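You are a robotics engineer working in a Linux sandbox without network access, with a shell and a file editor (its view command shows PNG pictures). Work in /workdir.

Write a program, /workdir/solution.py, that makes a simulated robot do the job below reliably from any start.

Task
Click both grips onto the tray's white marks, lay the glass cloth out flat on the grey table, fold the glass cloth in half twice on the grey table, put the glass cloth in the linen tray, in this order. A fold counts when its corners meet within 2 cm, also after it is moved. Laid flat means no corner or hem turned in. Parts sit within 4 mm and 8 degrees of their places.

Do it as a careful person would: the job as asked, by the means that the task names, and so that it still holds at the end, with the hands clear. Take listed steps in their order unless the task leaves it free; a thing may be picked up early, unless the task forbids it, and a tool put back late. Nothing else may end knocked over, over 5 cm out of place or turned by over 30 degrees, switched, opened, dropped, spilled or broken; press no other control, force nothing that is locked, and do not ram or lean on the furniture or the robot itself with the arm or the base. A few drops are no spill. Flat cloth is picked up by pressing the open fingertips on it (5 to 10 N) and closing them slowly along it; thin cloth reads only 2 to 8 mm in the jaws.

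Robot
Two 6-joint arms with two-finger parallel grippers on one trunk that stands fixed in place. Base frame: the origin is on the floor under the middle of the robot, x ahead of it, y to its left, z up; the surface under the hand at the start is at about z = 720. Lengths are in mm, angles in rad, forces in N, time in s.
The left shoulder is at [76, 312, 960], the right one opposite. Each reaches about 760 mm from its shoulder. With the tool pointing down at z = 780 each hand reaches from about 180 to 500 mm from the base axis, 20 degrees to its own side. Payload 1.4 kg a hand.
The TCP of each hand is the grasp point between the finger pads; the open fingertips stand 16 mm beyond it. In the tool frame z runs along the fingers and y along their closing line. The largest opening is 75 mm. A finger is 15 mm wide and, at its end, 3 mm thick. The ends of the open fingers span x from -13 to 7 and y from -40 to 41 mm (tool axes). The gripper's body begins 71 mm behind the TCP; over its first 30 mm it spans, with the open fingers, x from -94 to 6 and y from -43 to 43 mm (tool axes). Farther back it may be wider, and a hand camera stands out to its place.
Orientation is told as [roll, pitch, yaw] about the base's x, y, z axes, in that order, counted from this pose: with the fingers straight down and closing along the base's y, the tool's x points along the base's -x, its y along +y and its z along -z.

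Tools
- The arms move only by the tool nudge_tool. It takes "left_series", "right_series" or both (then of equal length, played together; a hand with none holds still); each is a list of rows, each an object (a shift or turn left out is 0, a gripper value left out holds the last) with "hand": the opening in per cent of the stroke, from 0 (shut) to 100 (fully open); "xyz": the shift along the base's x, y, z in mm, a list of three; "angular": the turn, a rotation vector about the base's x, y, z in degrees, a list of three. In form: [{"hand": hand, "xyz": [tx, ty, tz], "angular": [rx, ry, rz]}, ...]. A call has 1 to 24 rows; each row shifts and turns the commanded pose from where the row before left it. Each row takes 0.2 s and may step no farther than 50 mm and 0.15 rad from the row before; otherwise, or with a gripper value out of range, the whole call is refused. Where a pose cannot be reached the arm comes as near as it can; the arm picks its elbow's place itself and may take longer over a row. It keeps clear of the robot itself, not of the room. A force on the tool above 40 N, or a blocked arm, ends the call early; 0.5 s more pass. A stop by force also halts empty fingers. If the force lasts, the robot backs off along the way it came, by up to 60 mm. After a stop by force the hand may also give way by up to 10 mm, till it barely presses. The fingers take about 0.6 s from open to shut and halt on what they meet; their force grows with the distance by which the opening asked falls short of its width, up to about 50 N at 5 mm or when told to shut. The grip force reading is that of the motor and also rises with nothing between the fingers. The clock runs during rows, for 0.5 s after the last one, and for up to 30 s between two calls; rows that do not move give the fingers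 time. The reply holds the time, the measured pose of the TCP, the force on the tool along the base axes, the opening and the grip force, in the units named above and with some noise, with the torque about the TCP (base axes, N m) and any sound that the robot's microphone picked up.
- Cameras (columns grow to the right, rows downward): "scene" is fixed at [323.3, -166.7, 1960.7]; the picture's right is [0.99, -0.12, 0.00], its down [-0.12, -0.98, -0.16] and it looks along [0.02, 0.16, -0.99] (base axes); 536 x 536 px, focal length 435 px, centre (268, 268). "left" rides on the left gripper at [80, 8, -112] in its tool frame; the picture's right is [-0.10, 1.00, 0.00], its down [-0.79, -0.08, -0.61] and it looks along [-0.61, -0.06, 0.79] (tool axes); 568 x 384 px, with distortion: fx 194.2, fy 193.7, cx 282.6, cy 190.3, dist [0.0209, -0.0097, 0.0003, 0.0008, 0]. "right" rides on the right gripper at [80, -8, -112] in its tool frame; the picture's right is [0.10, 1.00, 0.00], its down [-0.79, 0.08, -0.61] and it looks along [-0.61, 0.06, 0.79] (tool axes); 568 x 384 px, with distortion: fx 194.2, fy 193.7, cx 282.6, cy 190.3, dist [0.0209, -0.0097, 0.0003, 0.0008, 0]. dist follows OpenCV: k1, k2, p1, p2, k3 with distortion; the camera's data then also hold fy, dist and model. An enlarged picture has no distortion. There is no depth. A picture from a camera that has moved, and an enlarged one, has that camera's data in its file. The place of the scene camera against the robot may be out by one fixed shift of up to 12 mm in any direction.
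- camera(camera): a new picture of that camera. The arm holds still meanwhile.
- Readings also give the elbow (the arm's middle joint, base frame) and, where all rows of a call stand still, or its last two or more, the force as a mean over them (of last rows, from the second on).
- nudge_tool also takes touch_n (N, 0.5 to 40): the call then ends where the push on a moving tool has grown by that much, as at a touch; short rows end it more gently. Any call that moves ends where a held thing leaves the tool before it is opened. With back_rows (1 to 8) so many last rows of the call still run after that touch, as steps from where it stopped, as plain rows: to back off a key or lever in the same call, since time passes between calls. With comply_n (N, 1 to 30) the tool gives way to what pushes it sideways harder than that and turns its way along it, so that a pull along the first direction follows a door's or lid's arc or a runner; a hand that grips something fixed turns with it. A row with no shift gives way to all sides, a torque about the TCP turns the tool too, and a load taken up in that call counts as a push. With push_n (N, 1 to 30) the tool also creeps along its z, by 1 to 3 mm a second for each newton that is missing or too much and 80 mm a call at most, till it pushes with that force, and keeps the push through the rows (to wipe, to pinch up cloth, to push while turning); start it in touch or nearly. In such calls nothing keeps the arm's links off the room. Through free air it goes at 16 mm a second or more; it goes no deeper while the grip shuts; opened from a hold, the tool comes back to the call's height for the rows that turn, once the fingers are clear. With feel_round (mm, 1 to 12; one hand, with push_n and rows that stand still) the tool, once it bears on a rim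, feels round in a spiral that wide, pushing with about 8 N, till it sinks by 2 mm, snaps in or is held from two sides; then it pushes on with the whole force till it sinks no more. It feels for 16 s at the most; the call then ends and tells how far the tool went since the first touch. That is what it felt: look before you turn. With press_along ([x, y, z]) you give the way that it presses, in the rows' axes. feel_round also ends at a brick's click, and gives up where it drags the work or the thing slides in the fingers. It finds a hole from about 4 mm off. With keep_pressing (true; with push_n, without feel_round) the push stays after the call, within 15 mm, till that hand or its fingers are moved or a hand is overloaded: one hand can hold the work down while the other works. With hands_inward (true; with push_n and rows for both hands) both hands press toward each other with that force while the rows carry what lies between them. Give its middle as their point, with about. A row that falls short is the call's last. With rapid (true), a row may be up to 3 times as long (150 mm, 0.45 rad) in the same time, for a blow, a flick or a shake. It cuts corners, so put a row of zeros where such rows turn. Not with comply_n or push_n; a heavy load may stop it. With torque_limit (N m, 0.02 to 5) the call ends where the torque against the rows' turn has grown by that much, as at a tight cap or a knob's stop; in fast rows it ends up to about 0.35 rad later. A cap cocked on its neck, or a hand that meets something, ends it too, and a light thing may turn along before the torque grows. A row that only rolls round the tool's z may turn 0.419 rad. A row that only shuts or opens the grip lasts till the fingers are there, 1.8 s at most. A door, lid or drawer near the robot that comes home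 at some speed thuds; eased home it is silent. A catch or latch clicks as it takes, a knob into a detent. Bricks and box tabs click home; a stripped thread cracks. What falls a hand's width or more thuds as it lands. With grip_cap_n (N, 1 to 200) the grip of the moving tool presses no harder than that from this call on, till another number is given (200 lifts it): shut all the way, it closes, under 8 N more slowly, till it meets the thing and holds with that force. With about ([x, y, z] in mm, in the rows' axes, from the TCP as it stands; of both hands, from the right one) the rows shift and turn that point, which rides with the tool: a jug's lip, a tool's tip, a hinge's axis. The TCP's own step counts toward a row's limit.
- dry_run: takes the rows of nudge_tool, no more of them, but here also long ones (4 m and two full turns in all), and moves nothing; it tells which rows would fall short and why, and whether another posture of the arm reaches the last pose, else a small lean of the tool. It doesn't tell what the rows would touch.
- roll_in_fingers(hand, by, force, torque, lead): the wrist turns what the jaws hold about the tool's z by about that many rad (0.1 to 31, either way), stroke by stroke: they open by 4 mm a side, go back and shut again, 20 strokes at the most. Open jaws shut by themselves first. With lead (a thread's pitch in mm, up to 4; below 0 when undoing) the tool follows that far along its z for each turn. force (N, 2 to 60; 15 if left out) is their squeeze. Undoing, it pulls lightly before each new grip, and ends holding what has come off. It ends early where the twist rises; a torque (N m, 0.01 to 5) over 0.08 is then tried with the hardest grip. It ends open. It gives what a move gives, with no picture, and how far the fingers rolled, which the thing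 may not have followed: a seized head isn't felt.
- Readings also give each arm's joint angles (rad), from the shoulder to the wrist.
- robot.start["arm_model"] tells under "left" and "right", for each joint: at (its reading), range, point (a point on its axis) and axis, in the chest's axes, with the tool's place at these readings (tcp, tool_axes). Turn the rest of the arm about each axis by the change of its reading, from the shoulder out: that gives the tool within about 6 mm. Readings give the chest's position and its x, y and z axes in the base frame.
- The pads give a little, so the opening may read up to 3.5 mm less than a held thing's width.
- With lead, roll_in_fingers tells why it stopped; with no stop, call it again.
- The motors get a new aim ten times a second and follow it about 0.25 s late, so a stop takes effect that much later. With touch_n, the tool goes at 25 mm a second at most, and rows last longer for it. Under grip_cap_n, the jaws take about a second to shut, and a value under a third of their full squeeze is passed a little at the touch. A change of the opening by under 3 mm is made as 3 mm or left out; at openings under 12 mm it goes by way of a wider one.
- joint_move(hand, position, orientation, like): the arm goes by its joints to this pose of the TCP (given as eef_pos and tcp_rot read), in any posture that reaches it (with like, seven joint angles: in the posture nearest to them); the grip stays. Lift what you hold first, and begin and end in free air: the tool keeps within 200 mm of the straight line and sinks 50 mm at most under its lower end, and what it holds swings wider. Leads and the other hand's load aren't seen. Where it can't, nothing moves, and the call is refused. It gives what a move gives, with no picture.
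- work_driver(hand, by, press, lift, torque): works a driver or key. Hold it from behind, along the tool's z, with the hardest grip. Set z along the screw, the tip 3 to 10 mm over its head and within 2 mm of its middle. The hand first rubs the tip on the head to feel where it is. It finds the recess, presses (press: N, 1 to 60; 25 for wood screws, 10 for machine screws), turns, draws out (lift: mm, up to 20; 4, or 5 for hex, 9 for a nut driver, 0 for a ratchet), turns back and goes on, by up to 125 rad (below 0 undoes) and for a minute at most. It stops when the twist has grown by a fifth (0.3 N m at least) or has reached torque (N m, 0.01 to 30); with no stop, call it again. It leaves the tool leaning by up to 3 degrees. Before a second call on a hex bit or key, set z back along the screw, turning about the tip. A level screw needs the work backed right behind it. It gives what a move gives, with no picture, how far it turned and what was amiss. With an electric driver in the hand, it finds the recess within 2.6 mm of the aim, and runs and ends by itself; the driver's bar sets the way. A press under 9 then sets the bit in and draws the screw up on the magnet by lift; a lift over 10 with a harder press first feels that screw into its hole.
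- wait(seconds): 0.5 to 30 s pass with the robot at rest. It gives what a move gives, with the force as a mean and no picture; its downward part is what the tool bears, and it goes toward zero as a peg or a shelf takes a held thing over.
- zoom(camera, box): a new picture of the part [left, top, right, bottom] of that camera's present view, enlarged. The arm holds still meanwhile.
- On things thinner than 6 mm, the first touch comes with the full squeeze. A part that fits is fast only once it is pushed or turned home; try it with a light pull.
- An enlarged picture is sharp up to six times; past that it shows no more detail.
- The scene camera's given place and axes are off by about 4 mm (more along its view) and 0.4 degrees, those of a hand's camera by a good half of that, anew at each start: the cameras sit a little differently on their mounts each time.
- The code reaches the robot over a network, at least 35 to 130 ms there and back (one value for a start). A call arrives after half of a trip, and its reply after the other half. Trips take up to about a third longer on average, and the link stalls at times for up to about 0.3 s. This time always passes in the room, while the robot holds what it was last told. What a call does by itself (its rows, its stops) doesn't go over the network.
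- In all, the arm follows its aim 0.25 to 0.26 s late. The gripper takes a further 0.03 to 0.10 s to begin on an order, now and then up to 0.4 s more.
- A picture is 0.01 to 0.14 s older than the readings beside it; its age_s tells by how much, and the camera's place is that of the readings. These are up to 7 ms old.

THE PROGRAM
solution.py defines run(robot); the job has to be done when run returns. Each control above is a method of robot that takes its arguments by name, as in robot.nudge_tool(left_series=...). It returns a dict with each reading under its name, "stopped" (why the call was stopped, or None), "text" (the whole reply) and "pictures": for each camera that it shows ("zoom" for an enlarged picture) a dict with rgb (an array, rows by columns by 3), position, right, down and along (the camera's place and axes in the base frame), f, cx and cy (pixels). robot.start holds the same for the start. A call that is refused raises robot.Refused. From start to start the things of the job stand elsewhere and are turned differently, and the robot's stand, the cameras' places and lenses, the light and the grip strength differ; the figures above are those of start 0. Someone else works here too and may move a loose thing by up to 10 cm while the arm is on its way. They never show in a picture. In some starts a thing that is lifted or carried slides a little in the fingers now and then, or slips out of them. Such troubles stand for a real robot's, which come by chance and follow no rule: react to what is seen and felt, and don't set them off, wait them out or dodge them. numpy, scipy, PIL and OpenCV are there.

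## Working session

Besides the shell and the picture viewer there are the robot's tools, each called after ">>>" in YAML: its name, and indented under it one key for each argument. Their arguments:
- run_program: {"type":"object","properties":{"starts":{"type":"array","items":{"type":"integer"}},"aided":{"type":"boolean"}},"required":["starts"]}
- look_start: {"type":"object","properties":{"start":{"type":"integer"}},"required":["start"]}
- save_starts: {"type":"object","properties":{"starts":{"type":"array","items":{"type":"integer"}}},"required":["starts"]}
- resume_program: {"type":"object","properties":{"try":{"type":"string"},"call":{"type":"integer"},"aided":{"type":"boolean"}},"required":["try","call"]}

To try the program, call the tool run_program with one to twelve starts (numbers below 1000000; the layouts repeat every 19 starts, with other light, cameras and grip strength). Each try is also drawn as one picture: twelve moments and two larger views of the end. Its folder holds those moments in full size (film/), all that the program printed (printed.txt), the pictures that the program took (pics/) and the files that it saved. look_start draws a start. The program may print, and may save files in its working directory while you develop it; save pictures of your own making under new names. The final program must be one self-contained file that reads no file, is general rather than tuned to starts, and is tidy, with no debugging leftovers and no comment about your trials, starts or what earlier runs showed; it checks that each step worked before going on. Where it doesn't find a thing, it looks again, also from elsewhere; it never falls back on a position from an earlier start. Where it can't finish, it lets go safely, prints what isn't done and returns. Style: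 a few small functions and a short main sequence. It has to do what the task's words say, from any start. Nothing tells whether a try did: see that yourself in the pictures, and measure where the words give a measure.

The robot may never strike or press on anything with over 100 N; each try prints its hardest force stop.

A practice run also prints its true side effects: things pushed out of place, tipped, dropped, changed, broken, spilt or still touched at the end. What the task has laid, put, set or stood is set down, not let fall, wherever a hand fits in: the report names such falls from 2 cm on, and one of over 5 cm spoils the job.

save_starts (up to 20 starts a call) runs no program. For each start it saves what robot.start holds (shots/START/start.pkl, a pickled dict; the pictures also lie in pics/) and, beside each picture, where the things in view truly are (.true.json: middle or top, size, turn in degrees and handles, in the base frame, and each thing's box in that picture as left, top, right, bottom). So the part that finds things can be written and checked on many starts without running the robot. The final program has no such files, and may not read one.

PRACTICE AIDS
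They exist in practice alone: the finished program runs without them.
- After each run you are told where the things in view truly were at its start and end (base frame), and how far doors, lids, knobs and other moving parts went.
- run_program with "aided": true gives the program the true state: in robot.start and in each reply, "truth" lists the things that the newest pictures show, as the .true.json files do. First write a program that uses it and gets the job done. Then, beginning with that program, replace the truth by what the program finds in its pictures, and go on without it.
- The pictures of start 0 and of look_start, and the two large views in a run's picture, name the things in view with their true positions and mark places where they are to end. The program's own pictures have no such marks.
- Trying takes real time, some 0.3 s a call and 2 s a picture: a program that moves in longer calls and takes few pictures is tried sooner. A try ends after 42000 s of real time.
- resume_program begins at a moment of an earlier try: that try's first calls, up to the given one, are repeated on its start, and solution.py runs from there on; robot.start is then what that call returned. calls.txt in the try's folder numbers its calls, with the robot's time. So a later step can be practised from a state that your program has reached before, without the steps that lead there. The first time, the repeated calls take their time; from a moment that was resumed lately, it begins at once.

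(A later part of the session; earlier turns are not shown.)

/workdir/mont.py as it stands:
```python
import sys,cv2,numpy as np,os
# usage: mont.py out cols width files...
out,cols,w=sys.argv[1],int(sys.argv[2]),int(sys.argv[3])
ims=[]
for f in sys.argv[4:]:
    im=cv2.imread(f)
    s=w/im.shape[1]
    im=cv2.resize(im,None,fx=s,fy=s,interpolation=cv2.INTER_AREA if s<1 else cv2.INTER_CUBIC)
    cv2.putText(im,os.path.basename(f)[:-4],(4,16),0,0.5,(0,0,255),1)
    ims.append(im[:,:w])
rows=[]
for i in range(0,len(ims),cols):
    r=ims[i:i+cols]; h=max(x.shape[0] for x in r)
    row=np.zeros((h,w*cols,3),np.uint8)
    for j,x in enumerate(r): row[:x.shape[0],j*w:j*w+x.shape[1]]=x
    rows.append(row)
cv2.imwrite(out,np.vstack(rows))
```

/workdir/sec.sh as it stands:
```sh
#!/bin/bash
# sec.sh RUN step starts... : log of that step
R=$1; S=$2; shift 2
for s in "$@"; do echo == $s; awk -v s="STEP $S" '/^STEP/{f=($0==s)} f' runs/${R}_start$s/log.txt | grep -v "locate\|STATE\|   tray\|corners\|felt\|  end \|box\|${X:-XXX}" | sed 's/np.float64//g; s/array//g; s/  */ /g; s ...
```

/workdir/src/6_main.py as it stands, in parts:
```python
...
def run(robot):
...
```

View /workdir/m.png

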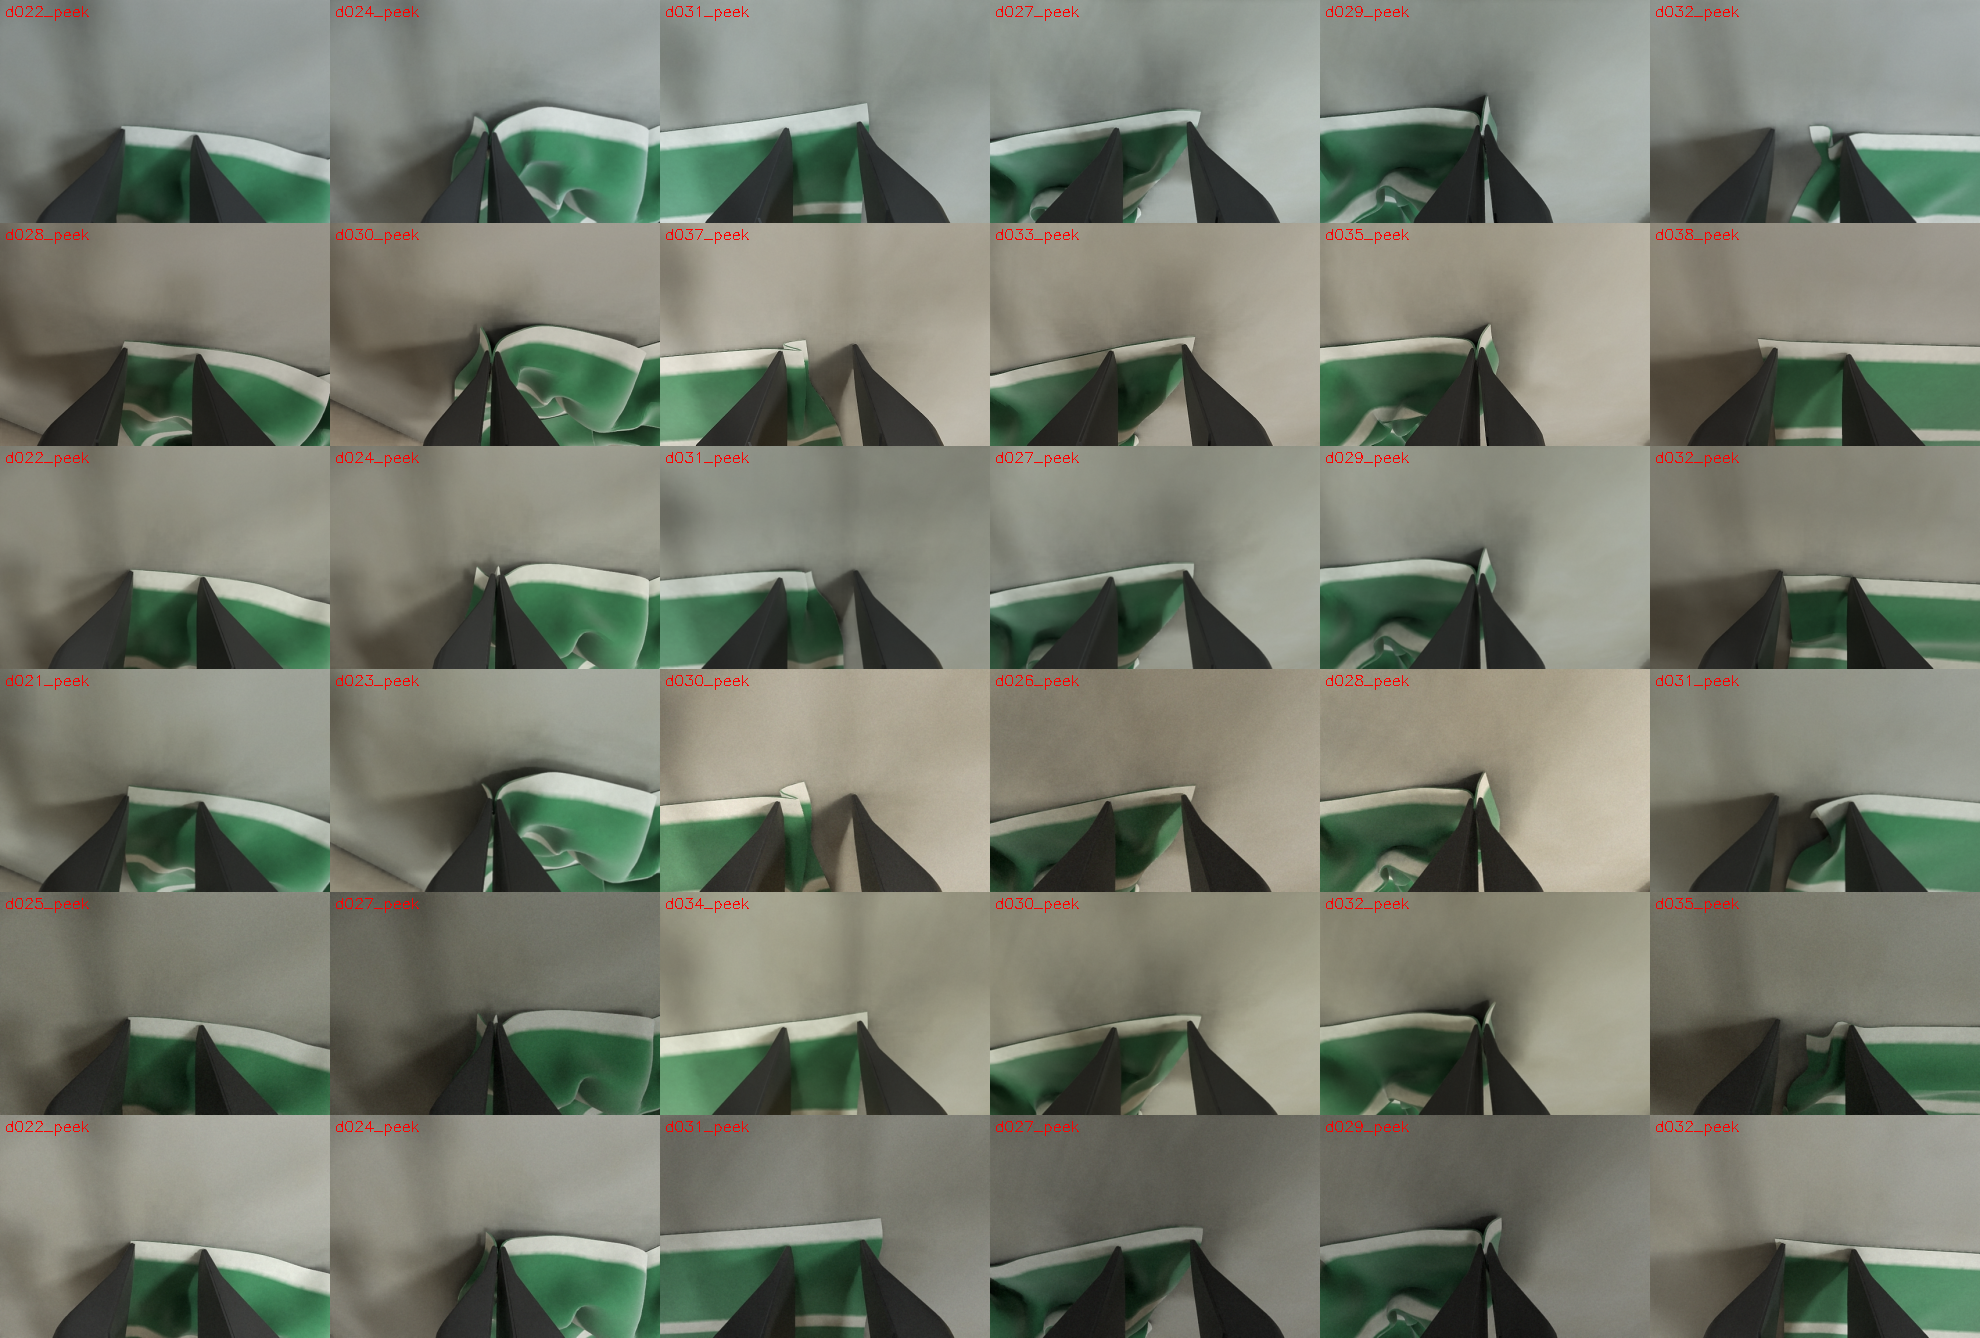

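```bash
cd /workdir; python3 - <<'E'
import glob,subprocess
fs=[]
for s in ('157_start59','157_start60','157_start64','148_start49'):
    p=sorted(glob.glob(f'runs/{s}/d[0-9]*.png')); c=[i for i,x in enumerate(p) if x.endswith('cloth.png')]
    q=[x for x in p[c[1]+1:c[2]+1]]
    fs+=q[1:7]
subprocess.run(['python3','mont.py','m.png','6','330']+fs)
E
for s in 157_start59 157_start60 157_start64 148_start49 157_start61 157_start45 157_start68; do echo $s; awk '/STEP spread/{n++} n==2' runs/$s/log.txt | grep "near\|felt\|shut\|peek\|Looking" | head -9 | sed 's/np.float64//g; s/array//g; s/  */ /g' | cut -c1-140; done
```

```text
157_start59
 near right [(0.94, [-10.7, -3.6], -30, 'right', True)]
 near right [(0.92, [0.0, 2.6], -30, 'right', True), (0.76, [27.6, 51.5], -24, 'left', True)]
 felt [((0.5), (0.65))] [7.9] [([ 3.2, 0.2, -0. ])]
 felt [((0.1), (0.22))] [9.1] [([ 0.8, -0.4, -0. ])]
 peek pressed [[269, -303, 736]] c0 [369 23 721] 0-3 [ 95 336 1] 1-2 [104 137 -13] 0-1 [-171 132 0] 3-2 [-162 -67 -14]
 peek gathered [[269, -304, 737]] c0 [369 23 721] 0-3 [ 88 324 1] 1-2 [104 137 -13] 0-1 [-171 132 0] 3-2 [-155 -55 -14]
 shut [([-0.6, 0.7, 2.1])]
 peek pinched [0.0] [[268, -302, 758]] c0 [369 23 721] 0-3 [103 343 -1] 1-2 [104 137 -13] 0-1 [-171 132 0] 3-2 [-170 -74 -12]
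 peek opened [[264, -316, 738]] c0 [369 23 721] 0-3 [115 377 -2] 1-2 [106 138 -12] 0-1 [-171 132 0] 3-2 [-180 -107 -10]
157_start60
 near right [(0.92, [-28.0, -5.4], -27, 'right', True)]
 near right [(0.92, [1.5, 2.3], -27, 'right', True), (0.72, [39.3, 47.3], -21, 'left', False)]
 felt [((2.1), (0.85))] [10.4] [([-3.6, 2.8, -0.1])]
 felt [((0.3), (0.32))] [6.6] [([0.8, 1.2, 0. ])]
 peek pressed [[317, -293, 737]] c0 [402 38 721] 0-3 [ 78 351 0] 1-2 [ 98 147 -11] 0-1 [-183 136 0] 3-2 [-163 -68 -11]
 peek gathered [[313, -295, 736]] c0 [402 38 721] 0-3 [ 75 342 -1] 1-2 [ 98 147 -11] 0-1 [-183 136 0] 3-2 [-160 -59 -10]
 shut [([-2.9, -3.1, 0.7])]
 peek pinched [0.0] [[318, -293, 759]] c0 [402 38 721] 0-3 [ 78 352 -1] 1-2 [ 98 147 -11] 0-1 [-183 136 0] 3-2 [-163 -69 -10]
 peek opened [[318, -288, 739]] c0 [402 38 721] 0-3 [ 78 352 0] 1-2 [ 98 147 -11] 0-1 [-183 136 0] 3-2 [-163 -69 -11]
157_start64
 near right [(0.93, [-10.6, -9.4], -30, 'right', True)]
 near right [(0.93, [-1.2, 0.4], -30, 'right', True), (0.71, [28.0, 51.3], -24, 'left', True)]
 felt [((1.9), (0.47))] [12.1] [([ 1.4, -0.9, -0.1])]
 felt [((0.1), (0.12))] [8.7] [([ 0.6, 0.2, -0. ])]
 peek pressed [[284, -303, 736]] c0 [356 23 721] 0-3 [ 83 338 1] 1-2 [ 99 147 -13] 0-1 [-178 122 0] 3-2 [-162 -69 -14]
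 peek gathered [[285, -303, 736]] c0 [356 23 721] 0-3 [ 78 330 1] 1-2 [ 99 146 -13] 0-1 [-178 122 0] 3-2 [-157 -62 -14]
 shut [([0. , 0.5, 3.2])]
 peek pinched [0.0] [[284, -302, 759]] c0 [356 23 721] 0-3 [ 90 346 -1] 1-2 [ 99 146 -13] 0-1 [-178 122 0] 3-2 [-169 -78 -12]
 peek opened [[279, -317, 738]] c0 [356 23 721] 0-3 [105 379 -1] 1-2 [102 149 -11] 0-1 [-178 122 0] 3-2 [-181 -108 -10]
148_start49
 near right [(0.95, [-1.1, -6.9], -30, 'right', True)]
 near right [(0.94, [-1.3, -0.7], -30, 'right', True), (0.69, [29.1, 51.3], -24, 'left', True)]
 felt [((1.5), (-0.01))] [13.6] [([ 0.7, -1.8, -0.1])]
 peek pressed [[296, -298, 736]] c0 [347 22 721] 0-3 [ 73 335 1] 1-2 [ 96 151 -11] 0-1 [-185 116 0] 3-2 [-162 -68 -12]
 peek gathered [[295, -300, 737]] c0 [347 22 721] 0-3 [ 67 325 1] 1-2 [ 96 151 -10] 0-1 [-185 116 0] 3-2 [-156 -58 -11]
 shut [([-0.7, -0.4, 1.4])]
 peek pinched [0.0] [[296, -298, 757]] c0 [347 22 721] 0-3 [ 82 344 -1] 1-2 [ 96 151 -11] 0-1 [-185 116 0] 3-2 [-171 -77 -10]
 peek opened [[290, -311, 737]] c0 [347 22 721] 0-3 [ 94 376 0] 1-2 [ 98 153 -9] 0-1 [-185 116 0] 3-2 [-181 -107 -9]
 near right [(0.92, [-18.1, -42.3], -15, 'right', True)]
157_start61
 near right [(0.91, [-3.5, -3.1], -30, 'right', True)]
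 near right [(0.92, [-0.1, 0.3], -30, 'right', True), (0.71, [28.9, 50.9], -24, 'left', True)]
 felt [((-0.2), (0.34))] [16.1] [([ 1.3, -0.4, 0. ])]
 peek pressed [[293, -343, 737]] c0 [359 -22 721] 0-3 [ 85 341 1] 1-2 [ 99 146 -11] 0-1 [-176 127 0] 3-2 [-162 -68 -12]
 peek gathered [[293, -343, 737]] c0 [359 -22 721] 0-3 [ 78 329 1] 1-2 [ 99 146 -10] 0-1 [-176 127 0] 3-2 [-155 -56 -11]
 shut [([-0.2, 0.9, 1.6])]
 peek pinched [2.2] [[292, -341, 758]] c0 [359 -22 721] 0-3 [ 79 326 -7] 1-2 [ 99 146 -10] 0-1 [-176 127 0] 3-2 [-156 -53 -3]
 near left [(0.86, [-2.8, -6.0], -12, 'left', True)]
 near left [(0.83, [1.3, -2.1], -12, 'left', True)]
157_start45
 near right [(0.9, [-13.3, -9.5], -27, 'right', True)]
 near right [(0.93, [-0.9, 2.0], -30, 'right', True), (0.72, [26.4, 52.6], -24, 'left', True)]
 felt [((1.3), (0.23))] [12.4] [([ 1. , -0.4, -0.1])]
 peek pressed [[285, -295, 736]] c0 [356 30 721] 0-3 [ 82 343 1] 1-2 [ 98 148 -11] 0-1 [-179 127 0] 3-2 [-163 -68 -12]
 peek gathered [[284, -297, 736]] c0 [356 30 721] 0-3 [ 76 333 1] 1-2 [100 148 -10] 0-1 [-179 127 0] 3-2 [-155 -58 -11]
 shut [([-0.8, -0.2, 1.1])]
 peek pinched [2.3] [[282, -295, 757]] c0 [356 30 721] 0-3 [ 80 332 -7] 1-2 [100 148 -10] 0-1 [-179 127 0] 3-2 [-159 -57 -3]
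 near left [(0.83, [2.1, -2.9], -9, 'left', True)]
 near left [(0.83, [-0.5, -2.2], -6, 'left', True)]
157_start68
 near right [(0.95, [-12.5, -10.7], -30, 'right', True)]
 near right [(0.93, [-0.6, -0.5], -30, 'right', True), (0.71, [28.9, 50.9], -24, 'left', True)]
 felt [((1.1), (0.28))] [14.7] [([ 0.7, -0.5, -0.1])]
 peek pressed [[292, -302, 736]] c0 [354 29 721] 0-3 [ 80 342 1] 1-2 [ 98 148 -10] 0-1 [-181 125 0] 3-2 [-163 -69 -11]
 peek gathered [[292, -302, 737]] c0 [354 29 721] 0-3 [ 74 329 1] 1-2 [ 98 148 -10] 0-1 [-181 125 0] 3-2 [-157 -56 -11]
 shut [([-1.9, 1.4, 1.6])]
 peek pinched [2.2] [[289, -302, 756]] c0 [354 29 721] 0-3 [ 75 333 -9] 1-2 [ 98 148 -10] 0-1 [-181 125 0] 3-2 [-158 -60 -1]
 near left [(0.86, [-4.5, -9.1], -6, 'left', True)]
 near left [(0.84, [-0.9, -1.7], -6, 'left', True)]
```

View /workdir/m.png

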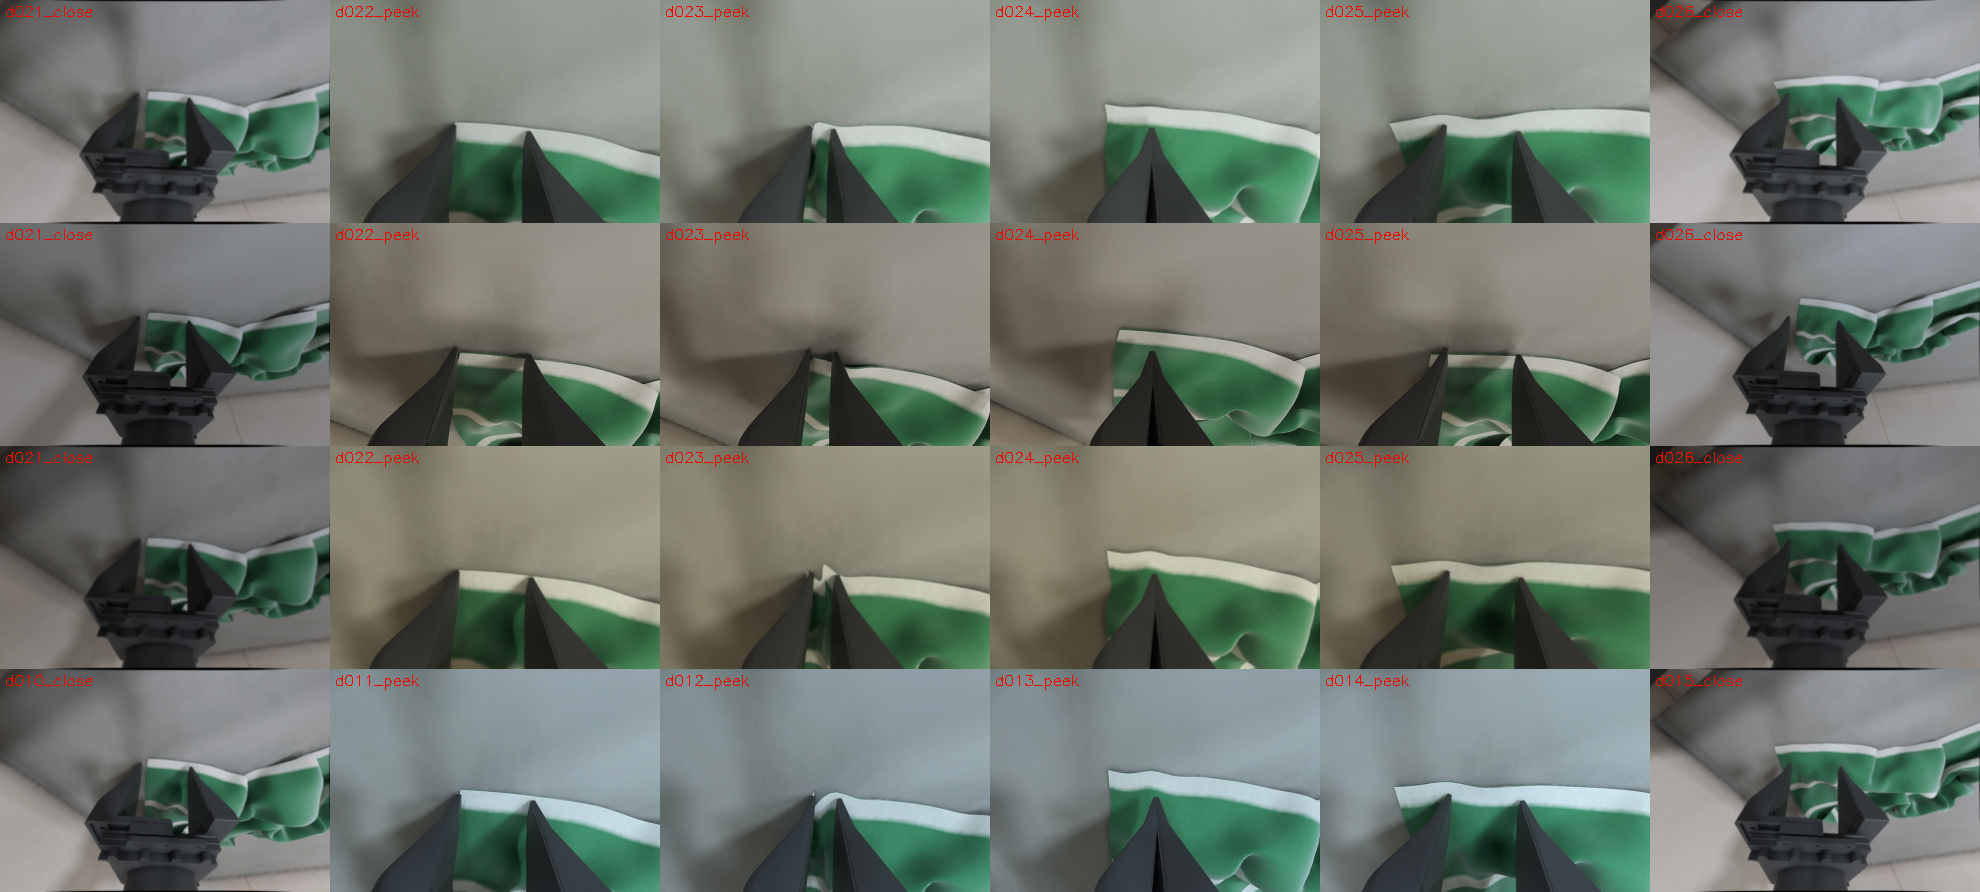

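```bash
cd /workdir; X="holding\|  end\|pressed\|gathered" ./sec.sh 157 fold1 45 60 61 62 63 66 67 | sed 's/c0 \[/c0[/; s/0-3.*0-1/0-1/' ; X="holding\|pressed\|gathered\|shut" ./sec.sh 157 fold2 45 59 60 61 62 63 66 67 | cut -c1-150
```

```text
== 45
STEP fold1
 shut [([ 1.2, -0.1, 2.5])]
 peek pinched [2.6] [[451, 171, 758]] c0[295 187 721] 0-1 [-293 -1 0] 3-2 [-335 7 0]
 lopsided left 64.2 -52.5
 shut [([ 2. , -0.6, 3.1])]
 peek pinched [2.2] [[459, -288, 755]] c0[295 184 721] 0-1 [-294 0 0] 3-2 [-296 3 1]
 lopsided right 63.8 -53.8
 peek hang [] c0[251 180 742] 0-1 [-28 7 -5] 3-2 [-3 9 -1]
 T [[338, 178, 723], [346, 173, 721], [352, -322, 721], [343, -315, 721]] 0.51 738.0  [ 9.6 495. 11.4 493. 500.2 488. ] {}
== 60
STEP fold1
 shut [([ 0.5, -0.5, 3.3])]
 peek pinched [2.2] [[454, 152, 757]] c0[300 173 721] 0-1 [-294 -3 0] 3-2 [-336 -7 2]
 lopsided left 65.8 -52.0
 shut [([ 2. , -0.3, 3.5])]
 peek pinched [2.2] [[470, -306, 758]] c0[299 169 721] 0-1 [-295 -4 0] 3-2 [-296 -6 2]
 lopsided right 64.8 -52.0
 peek hang [] c0[263 169 744] 0-1 [-20 6 -4] 3-2 [-9 4 0]
 T [[345, 166, 722], [353, 163, 721], [354, -333, 721], [345, -329, 724]] 0.5 736.0  [ 8.6 496. 10.3 495. 499.1 492.1] {}
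== 61
STEP fold1
 shut [([1.9, 0.2, 3.4])]
 peek pinched [2.1] [[446, 110, 756]] c0[295 130 721] 0-1 [-294 3 0] 3-2 [-335 5 1]
 lopsided left 66.0 -52.5
 shut [([-0.1, -0.7, 2.1])]
 peek pinched [2.1] [[445, -347, 758]] c0[295 129 721] 0-1 [-295 6 0] 3-2 [-295 5 1]
 lopsided right 61.5 -51.8
 peek hang [] c0[246 122 742] 0-1 [-29 4 -1] 3-2 [-3 8 -3]
 T [[352, 122, 721], [367, 120, 721], [355, -375, 721], [344, -372, 724]] 0.5 738.0  [ 15.1 495.1 11.8 494.1 497. 492.5] {}
== 62
STEP fold1
 shut [([ 1.6, -1.1, 3.8])]
 peek pinched [2.3] [[449, 97, 756]] c0[302 128 722] 0-1 [-289 2 1] 3-2 [-332 -2 1]
 lopsided left 67.2 -44.7
 shut [([ 0.9, -1.1, 3.4])]
 peek pinched [2.3] [[456, -358, 758]] c0[303 126 722] 0-1 [-288 3 1] 3-2 [-296 0 1]
 lopsided right 66.0 -50.7
 peek hang [] c0[250 123 750] 0-1 [-41 9 -3] 3-2 [-5 4 1]
 T [[351, 122, 723], [361, 118, 721], [359, -377, 721], [352, -372, 722]] 0.5 737.0  [ 11. 495. 8.7 494. 499.1 490.1] {}
== 63
STEP fold1
 shut [([1.1, 0.3, 2.5])]
 peek pinched [2.2] [[446, 186, 758]] c0[316 210 721] 0-1 [-291 8 0] 3-2 [-333 9 4]
 lopsided left 64.7 -52.0
 shut [([ 1.1, -0.1, 2.4])]
 peek pinched [2.2] [[442, -270, 756]] c0[316 207 721] 0-1 [-291 8 0] 3-2 [-295 8 4]
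 lopsided right 62.5 -51.2
 peek hang [] c0[273 195 744] 0-1 [-31 5 -3] 3-2 [-16 3 0]
 T [[365, 198, 725], [380, 195, 721], [375, -299, 721], [368, -295, 727]] 0.51 737.0  [ 15.8 494. 10. 493. 497.1 490.2] {}
== 66
STEP fold1
 shut [([1.5, 0.3, 2.3])]
 peek pinched [2.2] [[433, 55, 752]] c0[286 81 721] 0-1 [-294 -12 0] 3-2 [-334 -12 1]
 lopsided left 66.8 -50.2
 shut [([ 0.9, -1.8, 3.2])]
 peek pinched [2.2] [[454, -403, 758]] c0[286 79 721] 0-1 [-294 -11 0] 3-2 [-297 -11 1]
 lopsided right 67.2 -51.0
 peek hang [] c0[246 67 742] 0-1 [-34 3 0] 3-2 [-2 3 -1]
 T [[348, 64, 723], [356, 66, 721], [359, -429, 721], [353, -427, 723]] 0.5 734.0  [ 8.5 495. 6.6 491. 493.1 493. ] {}
== 67
STEP fold1
 shut [([ 0.3, -0.3, 4.3])]
 peek pinched [2.1] [[446, 181, 759]] c0[311 207 721] 0-1 [-291 10 0] 3-2 [-333 11 1]
 lopsided left 67.2 -50.0
 shut [([ 1.7, -0.1, 2.8])]
 peek pinched [2.1] [[440, -272, 758]] c0[310 204 721] 0-1 [-293 10 0] 3-2 [-295 8 1]
 lopsided right 63.5 -51.0
 peek hang [] c0[286 196 747] 0-1 [-18 4 -5] 3-2 [-8 5 -2]
 T [[361, 199, 721], [381, 196, 721], [372, -299, 721], [363, -296, 721]] 0.5 739.0  [ 20.2 495.1 9.5 495. 498.1 492.3] {}
== 45
STEP fold2
 peek pinched [4.0] [[434, -295, 760]] c0 [336 161 723] 0-3 [-30 493 0] 1-2 [-21 492 0] 0-1 [-8 4 2] 3-2 [1 3 2]
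 lower -1.5 held 10.8
 at -62 excess 8.0
 lower -2.0 held 10.8
 at -50 excess 5.0
 lower -0.8 held 10.8
 at -42 excess 5.0
 lower 2.5 held 10.8
 at -35 excess 3.0
 lower -1.3 held 10.8
 at -28 excess -2.0
 top stripe [-11.9 -12.4 -12.7 -13.2] hand -9.9
 askew 2.7
 top stripe [-12.6 -12.8 -13.3 -13.6] hand -11.3
 askew open 2.0
 T [[337, 162, 723], [345, 157, 721], [341, 165, 731], [333, 169, 722]] 0.26 741.0  [ 9.6 13.4 12.7 8.1 9.4 17. ] {}
== 59
STEP fold2
 peek pinched [4.1] [[432, -297, 754]] c0 [358 170 722] 0-3 [ -9 489 -7] 1-2 [ -8 489 -2] 0-1 [-9 1 1] 3-2 [-8 1 6]
 lower 8.5 held 9.7
 at -62 excess 6.0
 lower 5.3 held 9.7
 at -53 excess 5.0
 lower -1.5 held 9.7
 at -46 excess -0.0
 lower 1.0 held 9.7
 top stripe [-19.4 -20.6 -21.4 -22.1] hand -5.4
 askew -3.3
 top stripe [-15.5 -17. -18.3 -19.3] hand -4.8
 askew open 1.6
 T [[364, 188, 723], [371, 187, 721], [379, 191, 741], [373, 196, 738]] 0.25 741.0  [ 7.3 21.9 8.4 19.2 23.6 19.3] {}
== 60
STEP fold2
 peek pinched [4.2] [[434, -308, 758]] c0 [343 156 722] 0-3 [-10 492 -7] 1-2 [-13 493 -5] 0-1 [-8 2 1] 3-2 [-11 3 3]
 lower 5.2 held 12.9
 at -62 excess 8.0
 lower 1.8 held 12.9
 at -50 excess 4.0
 lower 0.1 held 12.9
 at -43 excess 4.0
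 lower 1.8 held 12.9
 at -36 excess -1.0
 lower 3.6 held 12.9
 top stripe [-11. -12.8 -14.5 -17.3] hand -8.5
 askew 8.8
 top stripe [-15.9 -20.9 -20.9 -21.7] hand -15.2
 askew 1.4
 top stripe [ -1. -20.2 -20.2 -21.5] hand -19.5
 askew open 25.5
 T [[340, 171, 723], [347, 167, 721], [351, 174, 732], [345, 179, 721]] 0.25 741.0  [ 8.3 13.6 13.5 9.6 14.5 12.2] {}
== 61
STEP fold2
 peek pinched [5.0] [[430, -346, 756]] c0 [348 112 721] 0-3 [ -5 491 0] 1-2 [ -2 492 0] 0-1 [-15 1 0] 3-2 [-12 2 0]
 lower -4.0 held 13.6
 at -62 excess 5.0
 lower 3.4 held 13.6
 at -54 excess 4.0
 lower 0.2 held 13.6
 at -48 excess 4.0
 lower 0.2 held 13.6
 at -40 excess -1.0
 lower -0.1 held 13.6
 top stripe [-16.8 -16.6 -16.1 -15.1] hand -12.1
 askew -5.2
 top stripe [-15.1 -15.4 -15.1 -14.9] hand -8.4
 askew -2.1
 top stripe [-14.9 -14.9 -14.4 -14.2] hand -11.4
 askew open -2.4
 note: 345.2 ["right hand out of reach, approached as far as the arm can: row 1 (row 1: the arm can't take that pose from this posture; short by 12.0 
 T [[345, 110, 721], [360, 109, 721], [346, 117, 733], [337, 121, 721]] 0.27 744.0  [15. 20.1 15.5 13.6 13.9 25.9] {}
== 62
STEP fold2
 peek pinched [4.0] [[434, -356, 757]] c0 [348 105 723] 0-3 [-11 487 -2] 1-2 [-14 483 -1] 0-1 [-9 4 2] 3-2 [-12 0 3]
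 lower 4.5 held 9.0
 at -62 excess 8.0
 lower -2.0 held 9.0
 at -50 excess 3.0
 lower 0.5 held 9.0
 at -43 excess 3.0
 lower -1.0 held 9.0
 at -36 excess 2.0
 lower 0.5 held 9.0
 top stripe [-14.6 -13.9 -13.9 -16.1] hand -8.6
 askew 0.9
 top stripe [-16.4 -15.9 -15.4 -17.2] hand -10.2
 askew open -1.9
 T [[347, 105, 723], [356, 101, 721], [353, 98, 739], [346, 102, 736]] 0.27 742.0  [10. 18.5 8.6 13.4 18.5 18.1] {}
== 63
STEP fold2
 peek pinched [4.4] [[435, -271, 758]] c0 [362 188 723] 0-3 [-15 491 -6] 1-2 [-10 493 -4] 0-1 [-15 0 2] 3-2 [-10 2 4]
 lower -1.7 held 12.4
 at -62 excess 5.0
 lower 3.4 held 12.4
 at -55 excess 5.0
 lower -0.1 held 12.4
 at -47 excess 4.0
 at -40 excess -10.0
 top stripe [ -8.2 -9. -9.2 -10. ] hand -14.0
 askew 6.9
 top stripe [-13.2 -13.2 -13. -13.2] hand -17.5
 askew 0.2
 top stripe [-13.5 -13.2 -13.2 -13.2] hand -18.2
 askew open -0.1
 T [[366, 194, 721], [380, 192, 721], [363, 205, 730], [357, 210, 721]] 0.27 741.0  [14.1 23.2 11.9 18.4 14.5 29.2] {}
== 66
STEP fold2
 peek pinched [5.0] [[436, -410, 755]] c0 [346 55 723] 0-3 [-13 489 2] 1-2 [-12 492 0] 0-1 [-7 -1 2] 3-2 [-6 2 0]
 lower -1.2 held 9.7
 at -62 excess 15.0
 lower -2.7 held 9.7
 at -40 excess 5.0
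 lower -0.9 held 9.7
 at -32 excess 3.0
 at -25 excess -4.0
 top stripe [-24. -24.8 -24.8 -24.8] hand -7.0
 askew -10.1
 top stripe [-17.9 -18.9 -20.1 -20.9] hand -0.4
 askew -1.3
 top stripe [-18.2 -19. -20.2 -20.7] hand -2.0
 askew open -2.1
 T [[345, 53, 722], [352, 54, 721], [350, 70, 724], [343, 74, 721]] 0.26 739.0  [ 7.1 16.4 8.6 21.1 17.8 21.9] {}
== 67
STEP fold2
 peek pinched [4.6] [[431, -273, 756]] c0 [357 182 721] 0-3 [-19 486 -3] 1-2 [ -5 489 -5] 0-1 [-21 1 0] 3-2 [-7 4 -2]
 lower 1.8 held 16.0
 at -62 excess 3.0
 lower 0.8 held 16.0
 at -55 excess 2.0
 lower 1.5 held 16.0
 top stripe [-18. -17.3 -16.8 -16. ] hand -12.8
 askew -6.4
 top stripe [-10. -10.5 -11. -11.3] hand -8.5
 askew 4.7
 top stripe [-15.2 -15.2 -14.9 -14.2] hand -11.9
 askew -2.8
 top stripe [-14.9 -14.6 -14.6 -13.9] hand -15.9
 askew open -2.4
 T [[356, 183, 721], [377, 181, 721], [358, 173, 733], [349, 181, 725]] 0.26 743.0  [21.1 23.9 14.5 8.3 15.7 28.3] {}
```

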